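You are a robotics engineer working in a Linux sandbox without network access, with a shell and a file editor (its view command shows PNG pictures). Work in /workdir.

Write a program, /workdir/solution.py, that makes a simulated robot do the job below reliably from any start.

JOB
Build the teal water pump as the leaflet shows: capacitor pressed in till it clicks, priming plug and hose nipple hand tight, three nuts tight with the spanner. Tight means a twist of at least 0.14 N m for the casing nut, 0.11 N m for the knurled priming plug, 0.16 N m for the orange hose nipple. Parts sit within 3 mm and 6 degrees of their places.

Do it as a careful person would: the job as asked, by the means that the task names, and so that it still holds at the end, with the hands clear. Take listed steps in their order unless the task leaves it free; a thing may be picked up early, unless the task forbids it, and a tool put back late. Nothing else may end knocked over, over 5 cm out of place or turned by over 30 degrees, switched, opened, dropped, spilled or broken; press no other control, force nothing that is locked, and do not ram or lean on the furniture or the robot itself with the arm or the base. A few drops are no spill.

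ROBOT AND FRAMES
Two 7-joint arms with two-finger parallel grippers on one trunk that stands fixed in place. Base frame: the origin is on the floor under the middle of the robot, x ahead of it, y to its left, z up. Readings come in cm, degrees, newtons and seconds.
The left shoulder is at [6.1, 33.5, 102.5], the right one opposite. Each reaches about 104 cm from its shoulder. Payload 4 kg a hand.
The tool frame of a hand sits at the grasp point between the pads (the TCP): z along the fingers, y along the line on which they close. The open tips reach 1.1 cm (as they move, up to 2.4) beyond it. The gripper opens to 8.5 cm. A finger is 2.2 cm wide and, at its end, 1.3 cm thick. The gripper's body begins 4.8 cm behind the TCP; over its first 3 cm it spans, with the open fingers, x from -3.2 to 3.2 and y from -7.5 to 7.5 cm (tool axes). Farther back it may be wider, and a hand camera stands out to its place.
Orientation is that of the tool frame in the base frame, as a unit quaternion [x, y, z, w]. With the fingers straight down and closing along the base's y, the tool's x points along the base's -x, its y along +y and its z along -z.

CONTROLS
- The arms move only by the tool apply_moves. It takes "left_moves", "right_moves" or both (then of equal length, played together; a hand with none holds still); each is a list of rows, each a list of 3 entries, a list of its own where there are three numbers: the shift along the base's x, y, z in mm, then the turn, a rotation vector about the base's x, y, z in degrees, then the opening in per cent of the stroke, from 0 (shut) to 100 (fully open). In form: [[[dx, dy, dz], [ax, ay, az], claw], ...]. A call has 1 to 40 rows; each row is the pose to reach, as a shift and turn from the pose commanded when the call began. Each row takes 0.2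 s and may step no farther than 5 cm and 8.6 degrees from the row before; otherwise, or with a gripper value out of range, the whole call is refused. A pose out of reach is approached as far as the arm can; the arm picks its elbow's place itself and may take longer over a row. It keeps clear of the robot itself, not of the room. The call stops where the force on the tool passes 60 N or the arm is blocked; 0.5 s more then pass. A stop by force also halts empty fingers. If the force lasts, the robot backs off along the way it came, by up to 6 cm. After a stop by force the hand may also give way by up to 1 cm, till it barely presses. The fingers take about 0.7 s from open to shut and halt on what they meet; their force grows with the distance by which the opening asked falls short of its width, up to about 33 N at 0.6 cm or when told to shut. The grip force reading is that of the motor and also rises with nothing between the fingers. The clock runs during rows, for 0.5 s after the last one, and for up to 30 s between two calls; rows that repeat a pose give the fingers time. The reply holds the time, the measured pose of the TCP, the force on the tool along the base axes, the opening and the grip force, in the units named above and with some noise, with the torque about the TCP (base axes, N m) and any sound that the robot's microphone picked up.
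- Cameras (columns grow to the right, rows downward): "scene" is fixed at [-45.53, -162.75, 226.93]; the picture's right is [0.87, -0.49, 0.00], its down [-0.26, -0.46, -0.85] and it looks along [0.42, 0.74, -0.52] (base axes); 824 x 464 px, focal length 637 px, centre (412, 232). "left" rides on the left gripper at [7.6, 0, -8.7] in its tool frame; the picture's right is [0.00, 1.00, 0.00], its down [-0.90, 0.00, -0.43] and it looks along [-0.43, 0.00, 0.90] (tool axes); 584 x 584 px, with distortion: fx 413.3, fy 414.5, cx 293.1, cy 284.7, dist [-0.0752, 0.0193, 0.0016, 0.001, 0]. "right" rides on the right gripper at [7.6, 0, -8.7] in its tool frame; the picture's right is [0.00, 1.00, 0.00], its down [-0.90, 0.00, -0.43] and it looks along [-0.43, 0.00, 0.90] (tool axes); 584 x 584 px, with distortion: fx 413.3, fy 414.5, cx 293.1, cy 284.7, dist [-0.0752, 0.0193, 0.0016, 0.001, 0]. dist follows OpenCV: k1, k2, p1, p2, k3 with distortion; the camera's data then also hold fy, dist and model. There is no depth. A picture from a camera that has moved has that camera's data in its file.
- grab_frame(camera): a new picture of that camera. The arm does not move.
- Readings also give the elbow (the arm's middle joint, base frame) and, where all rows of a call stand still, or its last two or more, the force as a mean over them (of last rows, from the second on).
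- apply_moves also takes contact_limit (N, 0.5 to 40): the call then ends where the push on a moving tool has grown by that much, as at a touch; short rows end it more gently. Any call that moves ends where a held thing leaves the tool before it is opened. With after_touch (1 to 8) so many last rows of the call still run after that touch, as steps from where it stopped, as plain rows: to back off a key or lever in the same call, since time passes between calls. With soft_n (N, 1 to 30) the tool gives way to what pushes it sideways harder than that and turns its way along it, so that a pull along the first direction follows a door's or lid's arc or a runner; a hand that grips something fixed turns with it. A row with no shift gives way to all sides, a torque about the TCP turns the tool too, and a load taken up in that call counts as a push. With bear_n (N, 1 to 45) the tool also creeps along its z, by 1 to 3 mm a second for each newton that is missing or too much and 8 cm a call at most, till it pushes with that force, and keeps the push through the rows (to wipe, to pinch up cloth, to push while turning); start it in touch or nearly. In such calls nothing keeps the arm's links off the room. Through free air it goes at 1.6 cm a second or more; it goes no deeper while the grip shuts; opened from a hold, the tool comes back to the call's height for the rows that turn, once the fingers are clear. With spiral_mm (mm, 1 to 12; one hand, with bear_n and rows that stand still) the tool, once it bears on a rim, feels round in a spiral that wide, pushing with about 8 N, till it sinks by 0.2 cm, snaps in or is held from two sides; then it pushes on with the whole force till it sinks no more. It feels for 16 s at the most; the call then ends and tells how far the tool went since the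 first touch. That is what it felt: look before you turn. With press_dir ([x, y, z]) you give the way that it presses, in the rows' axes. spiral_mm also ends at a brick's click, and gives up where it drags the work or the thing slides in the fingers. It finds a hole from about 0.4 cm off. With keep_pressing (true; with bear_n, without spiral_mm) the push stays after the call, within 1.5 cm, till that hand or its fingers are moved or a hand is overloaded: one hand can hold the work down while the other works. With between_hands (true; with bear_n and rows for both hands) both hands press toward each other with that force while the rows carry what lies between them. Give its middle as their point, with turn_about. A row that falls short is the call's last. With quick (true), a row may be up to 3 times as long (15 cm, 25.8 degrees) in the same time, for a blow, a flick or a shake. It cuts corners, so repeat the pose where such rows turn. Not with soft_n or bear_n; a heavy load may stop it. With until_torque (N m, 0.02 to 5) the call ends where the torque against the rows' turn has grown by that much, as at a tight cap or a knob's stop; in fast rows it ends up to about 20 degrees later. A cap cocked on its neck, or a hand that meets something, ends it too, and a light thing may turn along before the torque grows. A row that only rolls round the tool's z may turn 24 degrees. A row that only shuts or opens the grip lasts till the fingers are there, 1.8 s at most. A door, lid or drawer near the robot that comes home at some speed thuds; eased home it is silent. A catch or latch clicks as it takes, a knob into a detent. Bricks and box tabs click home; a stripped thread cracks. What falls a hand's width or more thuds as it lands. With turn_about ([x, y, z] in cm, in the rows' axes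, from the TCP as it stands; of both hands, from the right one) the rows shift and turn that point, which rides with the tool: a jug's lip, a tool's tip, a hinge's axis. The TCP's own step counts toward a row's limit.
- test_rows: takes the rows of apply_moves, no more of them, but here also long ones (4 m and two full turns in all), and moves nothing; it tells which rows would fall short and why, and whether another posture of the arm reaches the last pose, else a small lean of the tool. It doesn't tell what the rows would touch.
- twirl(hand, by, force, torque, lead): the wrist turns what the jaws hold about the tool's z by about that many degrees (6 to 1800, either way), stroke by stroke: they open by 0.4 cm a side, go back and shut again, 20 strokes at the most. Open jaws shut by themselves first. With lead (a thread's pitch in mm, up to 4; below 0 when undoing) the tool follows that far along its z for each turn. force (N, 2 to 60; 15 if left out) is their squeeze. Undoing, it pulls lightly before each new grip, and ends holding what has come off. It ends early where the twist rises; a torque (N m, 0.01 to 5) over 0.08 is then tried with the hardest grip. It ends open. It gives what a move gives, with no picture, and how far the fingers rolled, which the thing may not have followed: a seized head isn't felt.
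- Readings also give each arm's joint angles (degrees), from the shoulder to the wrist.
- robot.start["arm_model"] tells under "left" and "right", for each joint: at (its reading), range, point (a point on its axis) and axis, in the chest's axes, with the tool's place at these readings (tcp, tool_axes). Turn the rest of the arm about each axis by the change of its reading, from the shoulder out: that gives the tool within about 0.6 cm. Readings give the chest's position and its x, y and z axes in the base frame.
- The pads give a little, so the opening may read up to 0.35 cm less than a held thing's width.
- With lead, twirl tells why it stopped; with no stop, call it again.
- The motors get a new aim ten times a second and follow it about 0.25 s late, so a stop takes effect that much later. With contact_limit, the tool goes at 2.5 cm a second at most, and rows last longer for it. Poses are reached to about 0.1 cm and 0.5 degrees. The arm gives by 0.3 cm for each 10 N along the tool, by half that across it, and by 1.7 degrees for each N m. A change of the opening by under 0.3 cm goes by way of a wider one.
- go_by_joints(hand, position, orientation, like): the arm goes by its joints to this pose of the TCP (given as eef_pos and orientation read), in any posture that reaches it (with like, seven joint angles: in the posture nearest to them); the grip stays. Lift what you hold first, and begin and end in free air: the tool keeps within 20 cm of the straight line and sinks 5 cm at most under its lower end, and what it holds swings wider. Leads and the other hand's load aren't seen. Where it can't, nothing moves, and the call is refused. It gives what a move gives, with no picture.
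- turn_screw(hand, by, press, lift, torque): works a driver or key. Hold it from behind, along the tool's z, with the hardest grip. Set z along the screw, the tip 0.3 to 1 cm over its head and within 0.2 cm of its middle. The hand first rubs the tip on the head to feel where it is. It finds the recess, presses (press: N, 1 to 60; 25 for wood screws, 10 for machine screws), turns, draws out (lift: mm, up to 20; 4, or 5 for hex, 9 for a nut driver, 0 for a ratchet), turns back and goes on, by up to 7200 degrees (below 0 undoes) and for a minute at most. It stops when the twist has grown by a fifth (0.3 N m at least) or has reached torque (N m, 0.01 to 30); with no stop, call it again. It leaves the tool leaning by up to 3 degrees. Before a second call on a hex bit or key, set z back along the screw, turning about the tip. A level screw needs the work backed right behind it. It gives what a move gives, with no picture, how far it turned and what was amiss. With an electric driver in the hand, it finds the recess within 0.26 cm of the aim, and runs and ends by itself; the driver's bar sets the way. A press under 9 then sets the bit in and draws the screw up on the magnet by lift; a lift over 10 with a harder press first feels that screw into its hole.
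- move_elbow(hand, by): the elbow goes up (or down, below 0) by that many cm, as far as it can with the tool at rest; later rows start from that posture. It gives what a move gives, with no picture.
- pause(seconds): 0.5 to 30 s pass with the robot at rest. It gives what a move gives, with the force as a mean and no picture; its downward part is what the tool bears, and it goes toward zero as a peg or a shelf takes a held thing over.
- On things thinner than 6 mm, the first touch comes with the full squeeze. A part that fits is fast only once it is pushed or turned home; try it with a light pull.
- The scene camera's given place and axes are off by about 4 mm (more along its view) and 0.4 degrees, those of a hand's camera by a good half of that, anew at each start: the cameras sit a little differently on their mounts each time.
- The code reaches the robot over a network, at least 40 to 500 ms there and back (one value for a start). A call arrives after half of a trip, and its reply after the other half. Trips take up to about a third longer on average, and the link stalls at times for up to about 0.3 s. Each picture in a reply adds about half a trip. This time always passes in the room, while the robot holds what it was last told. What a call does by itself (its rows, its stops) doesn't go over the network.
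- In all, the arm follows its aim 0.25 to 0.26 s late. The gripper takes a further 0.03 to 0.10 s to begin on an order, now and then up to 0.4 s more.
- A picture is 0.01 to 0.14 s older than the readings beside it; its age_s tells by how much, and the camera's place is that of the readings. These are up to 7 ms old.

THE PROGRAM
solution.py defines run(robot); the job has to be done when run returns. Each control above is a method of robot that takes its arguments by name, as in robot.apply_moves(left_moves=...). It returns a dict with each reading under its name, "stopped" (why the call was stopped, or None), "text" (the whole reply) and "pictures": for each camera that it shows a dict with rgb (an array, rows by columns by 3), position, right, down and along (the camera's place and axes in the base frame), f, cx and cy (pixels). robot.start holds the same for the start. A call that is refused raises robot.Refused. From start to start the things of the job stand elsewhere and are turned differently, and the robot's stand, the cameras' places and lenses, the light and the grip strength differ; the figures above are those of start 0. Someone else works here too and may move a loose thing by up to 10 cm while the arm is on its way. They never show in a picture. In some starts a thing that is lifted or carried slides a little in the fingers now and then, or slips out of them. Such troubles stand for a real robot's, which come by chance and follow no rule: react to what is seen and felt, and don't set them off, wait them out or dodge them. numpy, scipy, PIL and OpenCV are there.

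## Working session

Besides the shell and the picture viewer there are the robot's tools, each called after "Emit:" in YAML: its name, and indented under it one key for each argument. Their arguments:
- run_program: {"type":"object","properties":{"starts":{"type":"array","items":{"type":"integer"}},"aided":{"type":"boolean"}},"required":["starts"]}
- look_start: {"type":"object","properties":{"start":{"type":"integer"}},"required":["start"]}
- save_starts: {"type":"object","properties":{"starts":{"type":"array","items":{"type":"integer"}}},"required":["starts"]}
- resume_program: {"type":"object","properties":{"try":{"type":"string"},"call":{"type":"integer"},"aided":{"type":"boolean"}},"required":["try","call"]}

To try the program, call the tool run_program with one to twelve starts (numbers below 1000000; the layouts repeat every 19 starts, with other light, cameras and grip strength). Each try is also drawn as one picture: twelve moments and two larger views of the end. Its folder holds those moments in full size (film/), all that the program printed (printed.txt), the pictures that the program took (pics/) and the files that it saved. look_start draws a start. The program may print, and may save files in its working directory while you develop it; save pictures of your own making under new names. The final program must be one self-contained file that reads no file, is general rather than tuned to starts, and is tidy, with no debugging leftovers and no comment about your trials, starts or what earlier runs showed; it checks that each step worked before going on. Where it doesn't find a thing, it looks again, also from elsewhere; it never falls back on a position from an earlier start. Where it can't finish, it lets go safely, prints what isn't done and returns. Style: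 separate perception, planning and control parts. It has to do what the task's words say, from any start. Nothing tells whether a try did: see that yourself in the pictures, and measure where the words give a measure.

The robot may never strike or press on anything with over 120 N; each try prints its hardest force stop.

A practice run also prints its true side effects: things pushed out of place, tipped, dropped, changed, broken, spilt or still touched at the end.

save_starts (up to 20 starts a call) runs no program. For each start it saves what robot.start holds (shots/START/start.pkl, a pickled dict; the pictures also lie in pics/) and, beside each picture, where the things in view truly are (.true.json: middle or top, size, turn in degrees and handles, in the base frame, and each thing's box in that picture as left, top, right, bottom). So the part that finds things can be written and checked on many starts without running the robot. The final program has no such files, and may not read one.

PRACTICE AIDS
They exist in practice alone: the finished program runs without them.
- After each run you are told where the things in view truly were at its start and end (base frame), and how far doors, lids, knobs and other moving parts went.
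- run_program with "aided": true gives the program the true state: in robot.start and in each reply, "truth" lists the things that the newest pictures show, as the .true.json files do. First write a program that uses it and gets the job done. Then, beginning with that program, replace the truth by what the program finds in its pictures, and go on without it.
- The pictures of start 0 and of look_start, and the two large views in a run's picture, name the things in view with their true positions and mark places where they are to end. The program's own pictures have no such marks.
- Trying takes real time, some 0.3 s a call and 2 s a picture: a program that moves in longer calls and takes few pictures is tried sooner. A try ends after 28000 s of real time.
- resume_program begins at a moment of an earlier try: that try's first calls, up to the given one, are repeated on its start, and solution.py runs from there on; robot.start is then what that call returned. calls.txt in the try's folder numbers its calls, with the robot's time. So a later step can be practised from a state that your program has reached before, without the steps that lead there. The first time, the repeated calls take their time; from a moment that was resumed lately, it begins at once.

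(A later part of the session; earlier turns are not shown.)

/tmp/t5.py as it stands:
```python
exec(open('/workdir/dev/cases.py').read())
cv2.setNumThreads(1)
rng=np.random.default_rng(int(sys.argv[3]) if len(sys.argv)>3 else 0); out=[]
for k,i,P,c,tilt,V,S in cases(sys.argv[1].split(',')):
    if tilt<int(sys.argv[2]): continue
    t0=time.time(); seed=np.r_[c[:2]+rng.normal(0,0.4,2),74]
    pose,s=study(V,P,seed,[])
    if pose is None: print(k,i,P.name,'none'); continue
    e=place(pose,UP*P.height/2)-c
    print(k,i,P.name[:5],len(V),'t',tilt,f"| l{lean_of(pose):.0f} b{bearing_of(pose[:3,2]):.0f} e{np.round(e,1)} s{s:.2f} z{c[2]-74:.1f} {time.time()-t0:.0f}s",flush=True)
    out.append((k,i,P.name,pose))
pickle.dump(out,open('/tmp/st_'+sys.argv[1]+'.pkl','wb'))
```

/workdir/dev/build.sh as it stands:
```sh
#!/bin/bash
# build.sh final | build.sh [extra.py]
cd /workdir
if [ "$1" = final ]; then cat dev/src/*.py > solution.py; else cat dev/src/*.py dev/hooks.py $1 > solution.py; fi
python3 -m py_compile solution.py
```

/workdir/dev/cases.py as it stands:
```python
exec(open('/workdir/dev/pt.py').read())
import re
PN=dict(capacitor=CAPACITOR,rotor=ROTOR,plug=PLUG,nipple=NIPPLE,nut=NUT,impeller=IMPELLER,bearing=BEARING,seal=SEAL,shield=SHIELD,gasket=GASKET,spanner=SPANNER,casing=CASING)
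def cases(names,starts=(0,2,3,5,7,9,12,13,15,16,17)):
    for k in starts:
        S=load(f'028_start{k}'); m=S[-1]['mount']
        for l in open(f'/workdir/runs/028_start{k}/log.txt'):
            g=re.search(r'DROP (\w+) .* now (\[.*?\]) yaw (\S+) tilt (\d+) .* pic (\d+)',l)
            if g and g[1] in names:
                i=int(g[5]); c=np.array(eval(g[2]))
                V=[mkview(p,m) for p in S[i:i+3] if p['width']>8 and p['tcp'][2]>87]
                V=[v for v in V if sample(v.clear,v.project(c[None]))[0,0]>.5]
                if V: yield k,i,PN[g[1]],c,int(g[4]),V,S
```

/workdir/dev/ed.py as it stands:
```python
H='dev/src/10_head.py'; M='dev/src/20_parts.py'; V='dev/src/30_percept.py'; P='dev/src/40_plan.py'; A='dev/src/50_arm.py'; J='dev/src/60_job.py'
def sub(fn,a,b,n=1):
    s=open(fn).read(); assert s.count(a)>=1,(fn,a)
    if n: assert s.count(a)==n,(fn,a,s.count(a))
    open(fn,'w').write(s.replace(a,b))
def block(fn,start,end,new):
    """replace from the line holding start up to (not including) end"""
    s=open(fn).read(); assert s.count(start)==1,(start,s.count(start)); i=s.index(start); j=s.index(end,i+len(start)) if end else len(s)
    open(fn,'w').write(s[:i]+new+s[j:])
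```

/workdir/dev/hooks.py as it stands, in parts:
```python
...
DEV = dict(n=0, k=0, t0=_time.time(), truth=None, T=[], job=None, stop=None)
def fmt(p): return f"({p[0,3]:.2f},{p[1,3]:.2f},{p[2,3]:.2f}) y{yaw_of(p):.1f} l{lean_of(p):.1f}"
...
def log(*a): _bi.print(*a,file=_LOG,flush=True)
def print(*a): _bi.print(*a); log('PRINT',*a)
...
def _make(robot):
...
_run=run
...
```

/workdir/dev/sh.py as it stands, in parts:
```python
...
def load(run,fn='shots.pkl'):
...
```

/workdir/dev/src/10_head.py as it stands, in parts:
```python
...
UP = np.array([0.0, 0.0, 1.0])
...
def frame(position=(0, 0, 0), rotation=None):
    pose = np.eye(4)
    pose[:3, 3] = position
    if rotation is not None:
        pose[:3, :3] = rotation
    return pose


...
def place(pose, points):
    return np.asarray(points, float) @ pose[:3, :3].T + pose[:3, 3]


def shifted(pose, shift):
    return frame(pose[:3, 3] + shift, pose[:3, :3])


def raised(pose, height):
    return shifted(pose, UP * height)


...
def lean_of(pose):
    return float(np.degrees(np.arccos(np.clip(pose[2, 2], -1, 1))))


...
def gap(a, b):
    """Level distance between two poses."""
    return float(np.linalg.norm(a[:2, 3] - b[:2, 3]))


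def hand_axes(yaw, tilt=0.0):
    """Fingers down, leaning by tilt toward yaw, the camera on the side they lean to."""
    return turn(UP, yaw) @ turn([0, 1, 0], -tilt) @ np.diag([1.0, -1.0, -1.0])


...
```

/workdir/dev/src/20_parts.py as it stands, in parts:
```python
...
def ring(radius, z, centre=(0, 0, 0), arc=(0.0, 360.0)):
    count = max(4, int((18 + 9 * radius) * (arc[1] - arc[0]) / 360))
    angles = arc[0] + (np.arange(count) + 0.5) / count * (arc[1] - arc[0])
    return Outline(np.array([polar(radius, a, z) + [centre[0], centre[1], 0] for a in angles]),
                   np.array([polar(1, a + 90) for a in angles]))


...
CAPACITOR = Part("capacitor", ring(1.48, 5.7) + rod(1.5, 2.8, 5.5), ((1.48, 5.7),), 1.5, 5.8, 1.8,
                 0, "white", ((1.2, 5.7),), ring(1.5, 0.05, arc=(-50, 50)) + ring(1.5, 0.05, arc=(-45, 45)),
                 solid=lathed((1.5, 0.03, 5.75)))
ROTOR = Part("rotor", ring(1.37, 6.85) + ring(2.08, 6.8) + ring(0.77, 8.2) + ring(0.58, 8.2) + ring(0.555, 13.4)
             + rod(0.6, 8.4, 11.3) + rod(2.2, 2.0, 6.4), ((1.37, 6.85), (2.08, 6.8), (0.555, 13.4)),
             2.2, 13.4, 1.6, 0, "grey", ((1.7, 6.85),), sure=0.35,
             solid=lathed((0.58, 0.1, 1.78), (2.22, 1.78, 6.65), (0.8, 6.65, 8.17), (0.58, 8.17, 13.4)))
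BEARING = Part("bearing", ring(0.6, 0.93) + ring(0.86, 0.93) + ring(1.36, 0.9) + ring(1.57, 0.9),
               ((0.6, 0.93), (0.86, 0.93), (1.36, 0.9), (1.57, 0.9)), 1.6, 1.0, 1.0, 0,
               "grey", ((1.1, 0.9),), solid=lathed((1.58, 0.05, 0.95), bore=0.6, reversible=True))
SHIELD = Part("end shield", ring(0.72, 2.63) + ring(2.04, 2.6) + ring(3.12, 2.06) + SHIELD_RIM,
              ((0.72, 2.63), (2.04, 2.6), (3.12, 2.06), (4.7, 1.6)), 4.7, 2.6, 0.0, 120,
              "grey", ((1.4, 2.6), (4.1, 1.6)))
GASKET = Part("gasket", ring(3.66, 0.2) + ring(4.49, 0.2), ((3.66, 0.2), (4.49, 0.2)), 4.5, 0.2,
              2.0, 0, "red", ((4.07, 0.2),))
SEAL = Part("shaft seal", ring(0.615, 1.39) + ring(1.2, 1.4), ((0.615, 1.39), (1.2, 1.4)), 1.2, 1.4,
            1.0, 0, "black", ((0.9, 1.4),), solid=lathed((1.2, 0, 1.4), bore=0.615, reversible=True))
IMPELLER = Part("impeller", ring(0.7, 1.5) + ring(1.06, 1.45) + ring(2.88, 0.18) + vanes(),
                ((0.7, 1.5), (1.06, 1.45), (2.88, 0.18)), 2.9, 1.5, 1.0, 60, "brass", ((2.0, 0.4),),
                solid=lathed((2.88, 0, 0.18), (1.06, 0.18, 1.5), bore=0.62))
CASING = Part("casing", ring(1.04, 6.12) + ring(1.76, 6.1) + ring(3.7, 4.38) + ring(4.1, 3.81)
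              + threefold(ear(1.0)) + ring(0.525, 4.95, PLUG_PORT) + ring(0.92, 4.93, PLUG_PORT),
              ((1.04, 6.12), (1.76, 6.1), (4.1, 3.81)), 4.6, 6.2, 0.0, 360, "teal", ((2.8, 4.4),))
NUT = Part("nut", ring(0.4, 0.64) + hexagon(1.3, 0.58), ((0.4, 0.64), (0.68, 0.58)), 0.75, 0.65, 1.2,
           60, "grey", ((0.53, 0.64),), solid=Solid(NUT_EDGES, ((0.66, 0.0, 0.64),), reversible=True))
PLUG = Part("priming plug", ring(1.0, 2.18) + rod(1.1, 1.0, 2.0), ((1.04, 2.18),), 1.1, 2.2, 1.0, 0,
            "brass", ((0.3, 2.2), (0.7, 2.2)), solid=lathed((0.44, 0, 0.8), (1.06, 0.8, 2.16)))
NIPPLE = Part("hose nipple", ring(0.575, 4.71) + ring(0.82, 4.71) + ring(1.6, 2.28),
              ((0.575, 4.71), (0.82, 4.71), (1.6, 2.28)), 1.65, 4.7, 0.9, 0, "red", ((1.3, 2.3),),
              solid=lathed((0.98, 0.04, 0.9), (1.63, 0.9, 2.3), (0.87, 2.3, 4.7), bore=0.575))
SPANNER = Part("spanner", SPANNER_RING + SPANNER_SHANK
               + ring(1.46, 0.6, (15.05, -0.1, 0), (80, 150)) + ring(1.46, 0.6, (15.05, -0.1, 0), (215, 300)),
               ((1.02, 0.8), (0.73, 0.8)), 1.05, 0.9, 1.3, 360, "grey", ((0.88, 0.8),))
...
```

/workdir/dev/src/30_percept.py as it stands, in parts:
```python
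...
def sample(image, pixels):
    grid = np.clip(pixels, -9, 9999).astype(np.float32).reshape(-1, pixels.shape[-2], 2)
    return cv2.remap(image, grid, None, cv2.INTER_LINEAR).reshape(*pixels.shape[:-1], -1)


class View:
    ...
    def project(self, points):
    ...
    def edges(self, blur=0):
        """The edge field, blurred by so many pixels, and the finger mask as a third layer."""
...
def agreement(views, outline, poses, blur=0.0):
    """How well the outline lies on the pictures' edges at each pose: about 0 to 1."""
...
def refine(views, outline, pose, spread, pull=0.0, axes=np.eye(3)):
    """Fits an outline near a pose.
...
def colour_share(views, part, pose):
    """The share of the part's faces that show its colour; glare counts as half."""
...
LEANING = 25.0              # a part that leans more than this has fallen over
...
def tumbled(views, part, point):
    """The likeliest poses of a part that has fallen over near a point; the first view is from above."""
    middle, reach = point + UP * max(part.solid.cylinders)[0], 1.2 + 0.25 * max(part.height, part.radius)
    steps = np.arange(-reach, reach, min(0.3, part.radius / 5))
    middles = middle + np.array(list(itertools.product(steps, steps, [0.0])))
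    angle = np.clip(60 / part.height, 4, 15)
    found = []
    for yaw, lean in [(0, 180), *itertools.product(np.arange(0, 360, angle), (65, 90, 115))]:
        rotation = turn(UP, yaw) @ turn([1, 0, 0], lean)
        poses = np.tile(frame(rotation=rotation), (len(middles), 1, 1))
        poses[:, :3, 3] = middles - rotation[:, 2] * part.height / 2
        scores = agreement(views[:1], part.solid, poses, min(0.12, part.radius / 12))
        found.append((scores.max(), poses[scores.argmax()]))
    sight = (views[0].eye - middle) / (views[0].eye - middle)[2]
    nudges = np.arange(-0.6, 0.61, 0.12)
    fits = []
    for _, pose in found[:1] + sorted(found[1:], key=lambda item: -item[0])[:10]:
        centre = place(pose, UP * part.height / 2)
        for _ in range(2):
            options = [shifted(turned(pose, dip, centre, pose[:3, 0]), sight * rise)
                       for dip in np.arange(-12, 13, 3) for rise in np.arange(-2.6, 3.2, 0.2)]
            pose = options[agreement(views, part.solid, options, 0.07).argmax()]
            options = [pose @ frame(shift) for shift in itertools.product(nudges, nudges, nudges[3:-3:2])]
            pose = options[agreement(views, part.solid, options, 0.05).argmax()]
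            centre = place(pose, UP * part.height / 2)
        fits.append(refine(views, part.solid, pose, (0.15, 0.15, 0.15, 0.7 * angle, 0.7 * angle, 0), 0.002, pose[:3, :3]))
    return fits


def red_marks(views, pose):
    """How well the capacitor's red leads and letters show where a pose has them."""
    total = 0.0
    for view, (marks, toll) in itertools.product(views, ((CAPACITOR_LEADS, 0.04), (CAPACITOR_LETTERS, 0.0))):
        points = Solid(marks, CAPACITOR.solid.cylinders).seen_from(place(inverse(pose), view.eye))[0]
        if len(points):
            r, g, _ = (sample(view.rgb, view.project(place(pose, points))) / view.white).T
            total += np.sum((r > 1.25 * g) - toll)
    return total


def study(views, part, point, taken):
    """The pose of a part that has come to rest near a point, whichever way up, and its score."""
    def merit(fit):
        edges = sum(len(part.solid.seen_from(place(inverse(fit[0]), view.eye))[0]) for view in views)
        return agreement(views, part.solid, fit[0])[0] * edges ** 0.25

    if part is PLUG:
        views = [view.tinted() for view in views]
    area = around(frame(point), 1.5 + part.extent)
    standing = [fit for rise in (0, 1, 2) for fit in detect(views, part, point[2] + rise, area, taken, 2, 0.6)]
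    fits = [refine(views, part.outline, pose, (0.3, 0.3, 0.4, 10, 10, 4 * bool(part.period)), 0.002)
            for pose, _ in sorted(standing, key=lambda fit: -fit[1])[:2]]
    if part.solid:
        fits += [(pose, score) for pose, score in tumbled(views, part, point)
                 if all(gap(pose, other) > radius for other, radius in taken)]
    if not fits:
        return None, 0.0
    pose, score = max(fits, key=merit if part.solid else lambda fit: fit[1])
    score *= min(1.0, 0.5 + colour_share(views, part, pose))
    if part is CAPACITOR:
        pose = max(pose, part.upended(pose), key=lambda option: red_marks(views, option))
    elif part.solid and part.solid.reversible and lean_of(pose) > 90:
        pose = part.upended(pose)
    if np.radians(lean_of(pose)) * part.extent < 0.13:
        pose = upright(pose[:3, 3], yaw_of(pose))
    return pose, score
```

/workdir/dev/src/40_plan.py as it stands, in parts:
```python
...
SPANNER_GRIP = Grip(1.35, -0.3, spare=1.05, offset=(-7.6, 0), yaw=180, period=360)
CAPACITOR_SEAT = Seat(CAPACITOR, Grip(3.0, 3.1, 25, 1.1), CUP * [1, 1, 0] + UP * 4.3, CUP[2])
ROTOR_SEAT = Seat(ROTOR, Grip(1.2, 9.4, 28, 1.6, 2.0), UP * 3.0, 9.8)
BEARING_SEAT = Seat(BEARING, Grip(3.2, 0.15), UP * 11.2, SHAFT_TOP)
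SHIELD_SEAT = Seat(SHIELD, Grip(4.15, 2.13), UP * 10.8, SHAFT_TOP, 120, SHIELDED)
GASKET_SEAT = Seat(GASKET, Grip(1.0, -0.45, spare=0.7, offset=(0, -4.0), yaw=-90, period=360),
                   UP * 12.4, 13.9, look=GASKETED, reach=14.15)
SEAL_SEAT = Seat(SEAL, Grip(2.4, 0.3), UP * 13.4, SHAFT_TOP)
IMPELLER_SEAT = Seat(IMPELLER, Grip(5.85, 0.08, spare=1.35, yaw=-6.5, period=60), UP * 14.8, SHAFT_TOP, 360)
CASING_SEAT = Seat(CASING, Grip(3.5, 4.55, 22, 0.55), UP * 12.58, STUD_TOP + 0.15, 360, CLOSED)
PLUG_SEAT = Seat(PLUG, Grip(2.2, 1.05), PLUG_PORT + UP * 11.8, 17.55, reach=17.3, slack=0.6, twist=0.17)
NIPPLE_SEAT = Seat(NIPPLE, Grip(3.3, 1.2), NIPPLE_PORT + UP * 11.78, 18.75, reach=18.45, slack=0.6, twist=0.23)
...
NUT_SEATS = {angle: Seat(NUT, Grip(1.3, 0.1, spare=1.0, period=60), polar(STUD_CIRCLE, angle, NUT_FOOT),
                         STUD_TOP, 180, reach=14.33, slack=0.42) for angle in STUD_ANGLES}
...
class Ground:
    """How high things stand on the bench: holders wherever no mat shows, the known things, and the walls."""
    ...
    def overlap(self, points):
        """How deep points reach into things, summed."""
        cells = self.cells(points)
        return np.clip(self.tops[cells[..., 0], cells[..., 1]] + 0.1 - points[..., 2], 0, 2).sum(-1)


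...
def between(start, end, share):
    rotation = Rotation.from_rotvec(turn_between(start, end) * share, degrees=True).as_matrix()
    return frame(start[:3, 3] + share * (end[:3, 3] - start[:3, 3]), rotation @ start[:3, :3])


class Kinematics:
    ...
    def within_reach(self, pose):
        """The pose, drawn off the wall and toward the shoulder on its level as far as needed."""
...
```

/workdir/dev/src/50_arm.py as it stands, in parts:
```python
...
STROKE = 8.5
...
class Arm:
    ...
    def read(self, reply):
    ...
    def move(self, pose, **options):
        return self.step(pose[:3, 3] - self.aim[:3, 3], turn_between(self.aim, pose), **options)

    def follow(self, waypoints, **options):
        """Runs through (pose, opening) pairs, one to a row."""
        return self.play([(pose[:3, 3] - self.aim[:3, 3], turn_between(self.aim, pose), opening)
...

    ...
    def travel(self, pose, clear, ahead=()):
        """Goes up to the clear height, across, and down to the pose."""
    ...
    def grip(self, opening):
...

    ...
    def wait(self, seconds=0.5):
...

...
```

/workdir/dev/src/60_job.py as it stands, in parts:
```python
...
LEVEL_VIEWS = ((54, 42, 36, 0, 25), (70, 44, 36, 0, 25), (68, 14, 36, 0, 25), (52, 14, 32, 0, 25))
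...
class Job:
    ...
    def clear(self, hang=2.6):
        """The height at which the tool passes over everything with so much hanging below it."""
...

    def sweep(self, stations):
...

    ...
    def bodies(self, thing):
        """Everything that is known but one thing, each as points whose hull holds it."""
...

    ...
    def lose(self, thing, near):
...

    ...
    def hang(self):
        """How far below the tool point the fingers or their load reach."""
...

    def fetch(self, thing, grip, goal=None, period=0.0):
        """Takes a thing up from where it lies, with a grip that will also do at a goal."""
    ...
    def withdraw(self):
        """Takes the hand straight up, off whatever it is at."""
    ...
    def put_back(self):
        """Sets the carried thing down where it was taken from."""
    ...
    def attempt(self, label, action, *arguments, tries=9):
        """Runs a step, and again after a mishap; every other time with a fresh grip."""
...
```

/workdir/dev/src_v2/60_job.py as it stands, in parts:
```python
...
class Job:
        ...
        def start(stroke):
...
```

View /tmp/a.png

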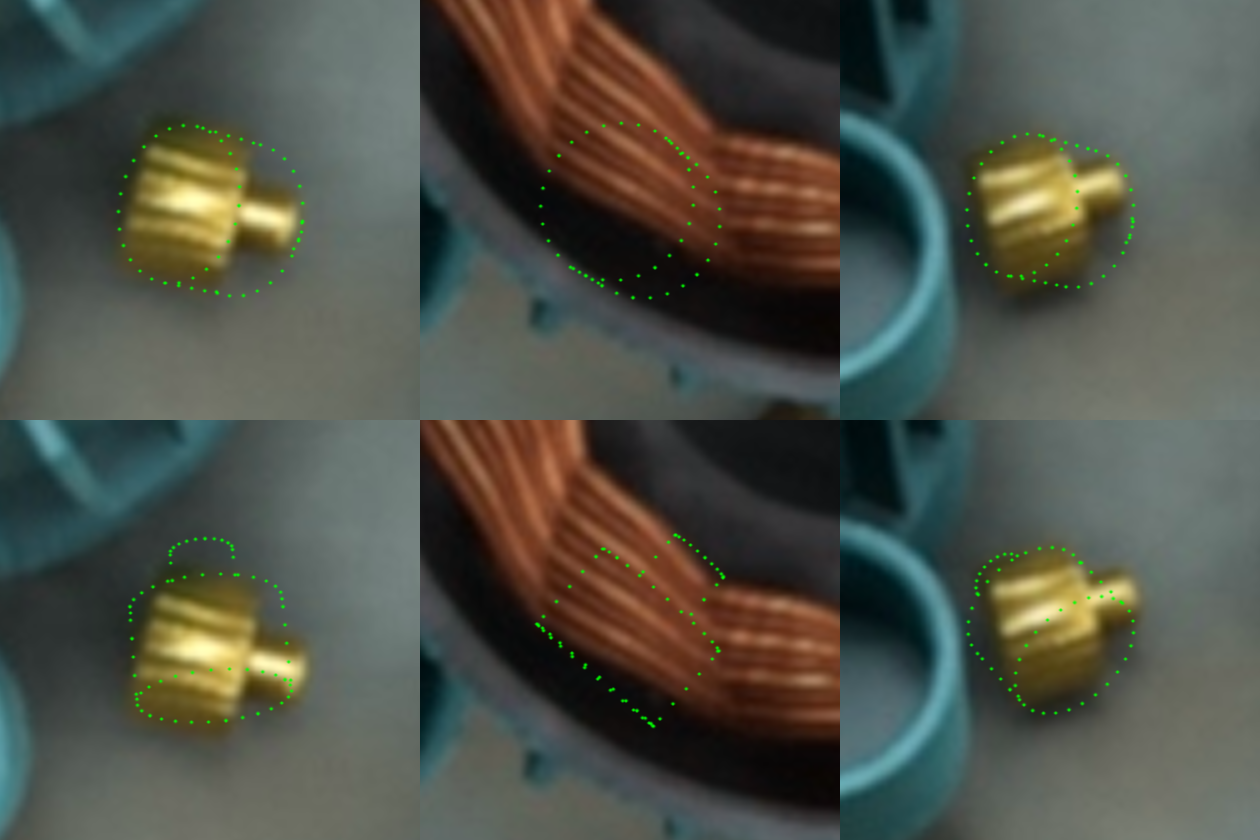

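```bash
cd /workdir; python3 - <<'E'
exec(open('dev/ed.py').read())
sub(M,'''"brass", ((0.3, 2.2), (0.7, 2.2)), solid''','''"brass", ((0.3, 2.2), (0.7, 2.2), (0.85, 0.95), (0.2, 0.2)), solid''')
sub(V,"        return agreement(views, part.solid, fit[0])[0] * edges ** 0.25","        return agreement(views, part.solid, fit[0])[0] * edges ** 0.25 * (0.3 + colour_share(views, part, fit[0]))")
E
sed -i 's/    pose,s=study(V,P,seed,\[\])/    if (k,i)==(13,63): V=V[::2]\n    pose,s=study(V,P,seed,[])/' /tmp/t5.py
export OMP_NUM_THREADS=1 OPENBLAS_NUM_THREADS=1
(timeout 560 python3 /tmp/t5.py plug,nut 0 1 > /tmp/o1 2>&1 &) ; timeout 560 python3 /tmp/t5.py nipple,capacitor,impeller,seal 0 1 > /tmp/o2 2>&1; cat /tmp/o1 /tmp/o2 | awk '{printf "%s %s %s ", $1,$2,$3; for(i=4;i<NF;i++) printf "%s ", $i; print ""}' | grep -v "t 0 | l0 b0.*s0.[5-9]"
```

```text
0 49 nut 3 t 90 | l89 b-114 e[ 0.3 -0.1 -0.8] s0.33 z0.6 
2 41 nut 3 t 0 | l0 b0 e[ 0.1 -0.1 0.1] s0.46 z0.3 
2 47 nut 3 t 16 | l12 b39 e[ 0.1 -0. 0. ] s0.72 z1.7 
2 59 primi 3 t 0 | l15 b-16 e[-0.1 0. 0.2] s0.53 z2.1 
3 37 nut 3 t 16 | l13 b-92 e[-0. 0. -0.] s0.81 z1.7 
5 43 nut 3 t 16 | l0 b0 e[-0. -0.1 0. ] s0.72 z1.7 
7 47 nut 3 t 16 | l12 b44 e[ 0. -0.1 0.1] s0.79 z1.7 
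12 57 nut 3 t 180 | l0 b0 e[-0. -0.1 0. ] s0.76 z0.3 
12 63 primi 3 t 0 | l16 b101 e[-0. -0.1 0.2] s0.52 z2.1 
13 51 nut 3 t 16 | l0 b0 e[-0. -0.1 0. ] s0.71 z1.7 
13 63 primi 2 t 90 | l93 b78 e[ 0. -0.1 -0.1] s0.41 z1.1 
15 42 nut 3 t 17 | l12 b42 e[ 0. -0. 0.] s0.71 z1.7 
15 48 nut 3 t 90 | l90 b-24 e[0. 0. 0.1] s0.38 z1.8 
16 37 nut 3 t 16 | l12 b-91 e[ 0.1 -0.1 -0. ] s0.71 z1.7 
0 11 capac 3 t 180 | l179 b61 e[-0. 0.1 0. ] s0.87 z2.9 
0 61 hose 3 t 93 | l94 b94 e[ 0. -0. 0.1] s0.50 z1.6 
2 11 capac 3 t 90 | l90 b-67 e[ 0. -0. -0.] s0.65 z1.5 
2 65 hose 3 t 85 | l86 b-21 e[-0. -0. -0.] s0.49 z1.8 
7 11 capac 3 t 113 | l114 b-61 e[-0. -0. 0.1] s0.73 z2.4 
9 11 capac 3 t 113 | l113 b-93 e[0. 0. 0.1] s0.71 z2.4 
12 11 capac 3 t 90 | l91 b-78 e[-0. 0. -0.] s0.66 z1.5 
12 39 impel 3 t 180 | l179 b19 e[ 0. -0. 0.] s0.69 z0.7 
12 69 hose 3 t 66 | l67 b-166 e[0. 0. 0.] s0.50 z2.8 
15 31 impel 2 t 14 | l13 b1 e[-0.1 0. -0.1] s0.55 z1.4 
16 11 capac 3 t 90 | l90 b51 e[-0. -0.2 -0.1] s0.68 z1.5 
16 31 impel 3 t 180 | l180 b-178 e[ 0. -0.1 0.1] s0.65 z0.7 
17 11 capac 3 t 0 | l178 b32 e[0. 0. 0.1] s0.82 z4.7 
17 36 impel 2 t 170 | l172 b-179 e[-0.1 0. 0.1] s0.73 z0.9 
```

```bash
cd /workdir; python3 - <<'E'
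exec(open('dev/ed.py').read())
sub(V,"""            r, g, _ = (sample(view.rgb, view.project(place(pose, points))) / view.white).T
            total += np.sum((r > 1.25 * g) - toll)""","""            r, g, b = (sample(view.rgb, view.project(place(pose, points))) / view.white).T
            total += np.sum(((r > 1.25 * g) & (b > 0.85 * g)) - toll)""")
sub(V,"""            pose = options[agreement(views, part.solid, options, 0.07).argmax()]
""","""            options = [p for p in options if place(p, part.solid.edges.points)[:, 2].min() > point[2] - 0.4]
            pose = options[agreement(views, part.solid, options, 0.07).argmax()]
""")
block(V,"    fits = [refine(views, part.outline, pose, (0.3, 0.3, 0.4, 10, 10","    if not fits:",'''    fits = []
    for pose, _ in sorted(standing, key=lambda fit: -fit[1])[:2]:
        straight, tipped = (refine(views, part.outline, pose, (0.3, 0.3, 0.4, lean, lean, 4 * bool(part.period)), 0.002)
                            for lean in (0, 10))
        fits.append(tipped if tipped[1] > straight[1] + 0.04 else straight)
    if part.solid:
        fits += [(pose, score) for pose, score in tumbled(views, part, point)
                 if lean_of(pose) > LEANING and all(gap(pose, other) > radius for other, radius in taken)]
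''')
E
export OMP_NUM_THREADS=1 OPENBLAS_NUM_THREADS=1
(timeout 560 python3 /tmp/t5.py plug,nut,spanner,gasket,shield,casing 0 1 > /tmp/o1 2>&1 &) ; timeout 560 python3 /tmp/t5.py nipple,capacitor,impeller,seal,bearing 0 1 > /tmp/o2 2>&1; sleep 100; cat /tmp/o1 /tmp/o2 | awk '{printf "%s %s %s ", $1,$2,$3; for(i=4;i<NF;i++) printf "%s ", $i; print ""}' | grep -v "t [01] | l0 .*s0.[5-9]"
```

```text
0 27 gaske 2 t 4 | l4 b-170 e[ 0. -0. -0.] s0.83 z1.4 
0 49 nut 3 t 90 | l88 b-113 e[-0. 0. -0.] s0.33 z0.6 
0 73 spann 2 t 5 | l7 b-64 e[0.5 7.6 0.8] s0.74 z1.0 
2 41 nut 3 t 0 | l0 b0 e[ 0.1 -0.1 -0. ] s0.33 z0.3 
2 47 nut 3 t 16 | l12 b39 e[ 0.1 -0. 0. ] s0.72 z1.7 
2 77 spann 2 t 7 | l5 b71 e[ 1.2 7.4 -0.7] s0.73 z1.4 
3 37 nut 3 t 16 | l13 b-92 e[-0. 0. -0.] s0.81 z1.7 
3 68 spann 2 t 1 | l4 b-62 e[0.6 7.6 0.1] s0.73 z0.4 
5 43 nut 3 t 16 | l0 b0 e[-0. -0.1 0. ] s0.72 z1.7 
5 74 spann 2 t 7 | l0 b0 e[ 5. 5.7 -0.7] s0.56 z1.4 
7 47 nut 3 t 16 | l12 b45 e[ 0. -0.1 0.1] s0.79 z1.7 
7 77 spann 2 t 6 | l5 b-165 e[-6.9 3.1 -0.5] s0.61 z0.6 
9 77 spann 2 t 7 | l0 b0 e[ 3.7 6.6 -0.8] s0.63 z1.4 
12 57 nut 3 t 180 | l0 b0 e[ 0. -0. 0.] s0.76 z0.3 
12 81 spann 2 t 2 | l0 b0 e[0.3 7.6 0.1] s0.67 z1.8 
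13 28 gaske 2 t 15 | l14 b-114 e[-0. -0.1 -0.1] s0.83 z1.2 
13 51 nut 3 t 16 | l0 b0 e[-0. -0.1 0. ] s0.71 z1.7 
13 63 primi 2 t 90 | l93 b78 e[ 0. -0.1 -0.1] s0.41 z1.1 
13 76 spann 2 t 2 | l0 b0 e[1.3 7.5 0.1] s0.65 z1.8 
15 42 nut 3 t 17 | l13 b42 e[ 0. -0. 0.] s0.71 z1.7 
15 48 nut 3 t 90 | l89 b155 e[0. 0. 0.1] s0.39 z1.8 
15 67 spann 3 t 174 | l7 b-103 e[2.2 7.3 0.9] s0.71 z1.2 
16 37 nut 3 t 16 | l12 b-90 e[ 0.1 -0.1 -0. ] s0.71 z1.7 
16 73 spann 2 t 7 | l0 b0 e[ 3.4 6.7 -0.7] s0.62 z1.4 
17 72 spann 3 t 5 | l6 b-111 e[1.8 7.3 0.9] s0.55 z0.9 
0 11 capac 3 t 180 | l180 b-90 e[-0. 0. 0.] s0.87 z2.9 
0 61 hose 3 t 93 | l94 b94 e[ 0. -0. 0.1] s0.50 z1.6 
2 11 capac 3 t 90 | l90 b-67 e[ 0. -0. -0.] s0.65 z1.5 
2 65 hose 3 t 85 | l85 b-21 e[-0. -0. -0.] s0.49 z1.8 
3 17 beari 2 t 180 | l0 b0 e[-0. 0. -0.] s0.78 z0.5 
7 11 capac 3 t 113 | l114 b-61 e[-0. -0. 0.1] s0.73 z2.4 
9 11 capac 3 t 113 | l113 b-93 e[0. 0. 0.1] s0.71 z2.4 
12 11 capac 3 t 90 | l91 b-78 e[-0. 0. -0.] s0.66 z1.5 
12 39 impel 3 t 180 | l179 b21 e[ 0. -0. 0.] s0.69 z0.7 
12 69 hose 3 t 66 | l67 b-166 e[0. 0. 0.1] s0.48 z2.8 
13 17 beari 3 t 180 | l0 b0 e[0. 0. 0.1] s0.34 z0.5 
15 31 impel 2 t 14 | l14 b-1 e[-0. 0. 0.1] s0.57 z1.4 
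16 11 capac 3 t 90 | l90 b51 e[-0. -0.1 -0. ] s0.68 z1.5 
16 31 impel 3 t 180 | l179 b180 e[ 0. -0.1 0. ] s0.64 z0.7 
17 36 impel 2 t 170 | l171 b176 e[-0.1 0. 0.1] s0.74 z0.9 
```

```bash
cd /workdir; python3 - <<'E'
exec(open('dev/ed.py').read())
sub(V,"tipped[1] > straight[1] + 0.04 else","tipped[1] > straight[1] + 0.04 * bool(part.solid) else")
E
cat >> dev/hooks.py <<'E'
def which_start(robot):
    for k in range(19):
        s=pickle.load(open(f'/workdir/shots/{k}/start.pkl','rb'))
        if np.allclose(s['left_eef_pos'],robot.start['left_eef_pos'],atol=0.08) and np.allclose(s['right_eef_pos'],robot.start['right_eef_pos'],atol=0.08): return k
GRIPS={s.part:s.grip for s in (CAPACITOR_SEAT,ROTOR_SEAT,BEARING_SEAT,SHIELD_SEAT,GASKET_SEAT,SEAL_SEAT,IMPELLER_SEAT,CASING_SEAT,NUT_SEATS[0.0],PLUG_SEAT,NIPPLE_SEAT)}; GRIPS[SPANNER]=SPANNER_GRIP
def inject(job,mode,rng):
    """lets go of the carried thing as a slip would"""
    arm=job.arm; thing=job.carried; arm.load=0; w=arm.width+0.3
    top=arm.kinematics.within_reach(raised(arm.aim,job.clear(job.hang())-arm.aim[2,3]))
    if mode=='rise':
        n=6; k=rng.integers(0,n); pts=[(between(arm.aim,top,(i+1)/n),w if i>=k else 0) for i in range(n)]
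    elif mode=='transit':
        arm.move(top); end=arm.kinematics.within_reach(shifted(top,np.r_[(job.pump-top)[:2,3]*0.8-[4,0],0]))
        n=7; k=rng.integers(0,n); pts=[(between(arm.aim,end,(i+1)/n),w if i>=k else 0) for i in range(n)]
    else:
        g=Ground(job.maps[LEVEL_VIEWS],job.bodies(thing),job.bench); ring_=np.vstack([ring(r,0.1).points for r in (1,2,3,4.5)])
        spots=[np.array([x,y,job.bench]) for x in np.arange(56,76,1.0) for y in np.arange(10,50,1.0)]
        spot=min(spots,key=lambda s:g.overlap(ring_+s)+3*rng.random())
        pose=frame(spot+UP*mode[1],hand_axes(rng.uniform(-30,30),mode[0])); arm.travel(pose,job.clear(9),[pose]); k=0; pts=[(pose,w+1)]
    arm.follow(pts+[(pts[-1][0],pts[-1][1])]*3)
    job.lose(thing,pts[min(k+1,len(pts)-1)][0]@thing.held@frame(UP*min(thing.part.height/2,4.2))); job.carried=None; arm.wait(2)
    log('INJECT',thing.part.name,mode,k,'near',np.round(thing.near[:3,3],1))
def drills(robot,plan,seed,limit=2700):
    job=_make(robot); arm=job.arm; job.attempt('finding the parts', job.survey); rng=np.random.default_rng(seed)
    for part,mode in plan:
        if _time.time()-DEV['t0']>limit: break
        thing=next((t for t in job.things if t.part is part),None); grip=GRIPS[part]
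        if thing is None: continue
        def get(grip=grip):
            if not job.carried: job.fetch(thing,grip)
        log('CASE',part.name,mode,'call',DEV['n'],'real',round(_time.time()-DEV['t0']))
        try:
            job.attempt('first',get,replace(grip,tilt=mode[2],low=grip.low+0.1) if len(mode)==3 else grip,tries=2); inject(job,mode,rng); job.withdraw()
            job.attempt('again',get,tries=6)
            log('GOT',part.name,fmt(arm.pose@thing.held),'mid',np.round(place(arm.pose@thing.held,UP*part.height/2),2),'call',DEV['n'])
            job.attempt('back',job.put_back,tries=2)
        except Exception as e:
            log('CASEFAIL',part.name,repr(e) if isinstance(e,Failed) else _tb.format_exc())
            try:
                if job.carried: job.put_back()
            except Exception: job.carried=None; arm.load=0; arm.grip(STROKE)
            job.things.remove(thing); job.withdraw()
    job.sweep(LEVEL_VIEWS[:1])
E
cat > dev/e.py <<'E'
T=(62,8); FL=(70,8,-28)
PLANS={
 2:[(NUT,'rise'),(CAPACITOR,T),(SPANNER,'rise'),(PLUG,T),(GASKET,'transit'),(ROTOR,'rise'),(NIPPLE,T),(SEAL,'transit')],
 5:[(NIPPLE,T),(SPANNER,'rise'),(IMPELLER,FL),(NUT,'rise'),(CAPACITOR,'rise'),(CASING,'rise'),(ROTOR,(62,13)),(BEARING,'transit')],
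 9:[(ROTOR,(62,13)),(GASKET,'rise'),(NUT,'transit'),(PLUG,T),(SPANNER,'transit'),(IMPELLER,'rise'),(CAPACITOR,FL),(SHIELD,'rise')],
 10:[(PLUG,FL),(NUT,'rise'),(SHIELD,'transit'),(CAPACITOR,'transit'),(SPANNER,'rise'),(NIPPLE,'rise'),(IMPELLER,FL),(ROTOR,'rise')],
 12:[(IMPELLER,FL),(CAPACITOR,'rise'),(NUT,T),(GASKET,'rise'),(NIPPLE,FL),(ROTOR,'rise'),(SEAL,'rise'),(SPANNER,'rise')],
 15:[(CAPACITOR,T),(BEARING,'rise'),(NIPPLE,'transit'),(ROTOR,'rise'),(NUT,'rise'),(CASING,'transit'),(PLUG,'transit'),(GASKET,'transit')],
}
def body(robot):
    k=which_start(robot); log('START',k)
    if k in PLANS: drills(robot,PLANS[k],k)
    else: _run(robot)
DEV['body']=body
E
dev/build.sh dev/e.py; python3 - <<'E'
import pickle,numpy as np
P=[np.r_[(s:=pickle.load(open(f'/workdir/shots/{k}/start.pkl','rb')))['left_eef_pos'],s['right_eef_pos']] for k in range(19)]
print(min(np.abs(a-b).max() for i,a in enumerate(P) for b in P[:i]))
E
```

```text
2.0600000000000023
```

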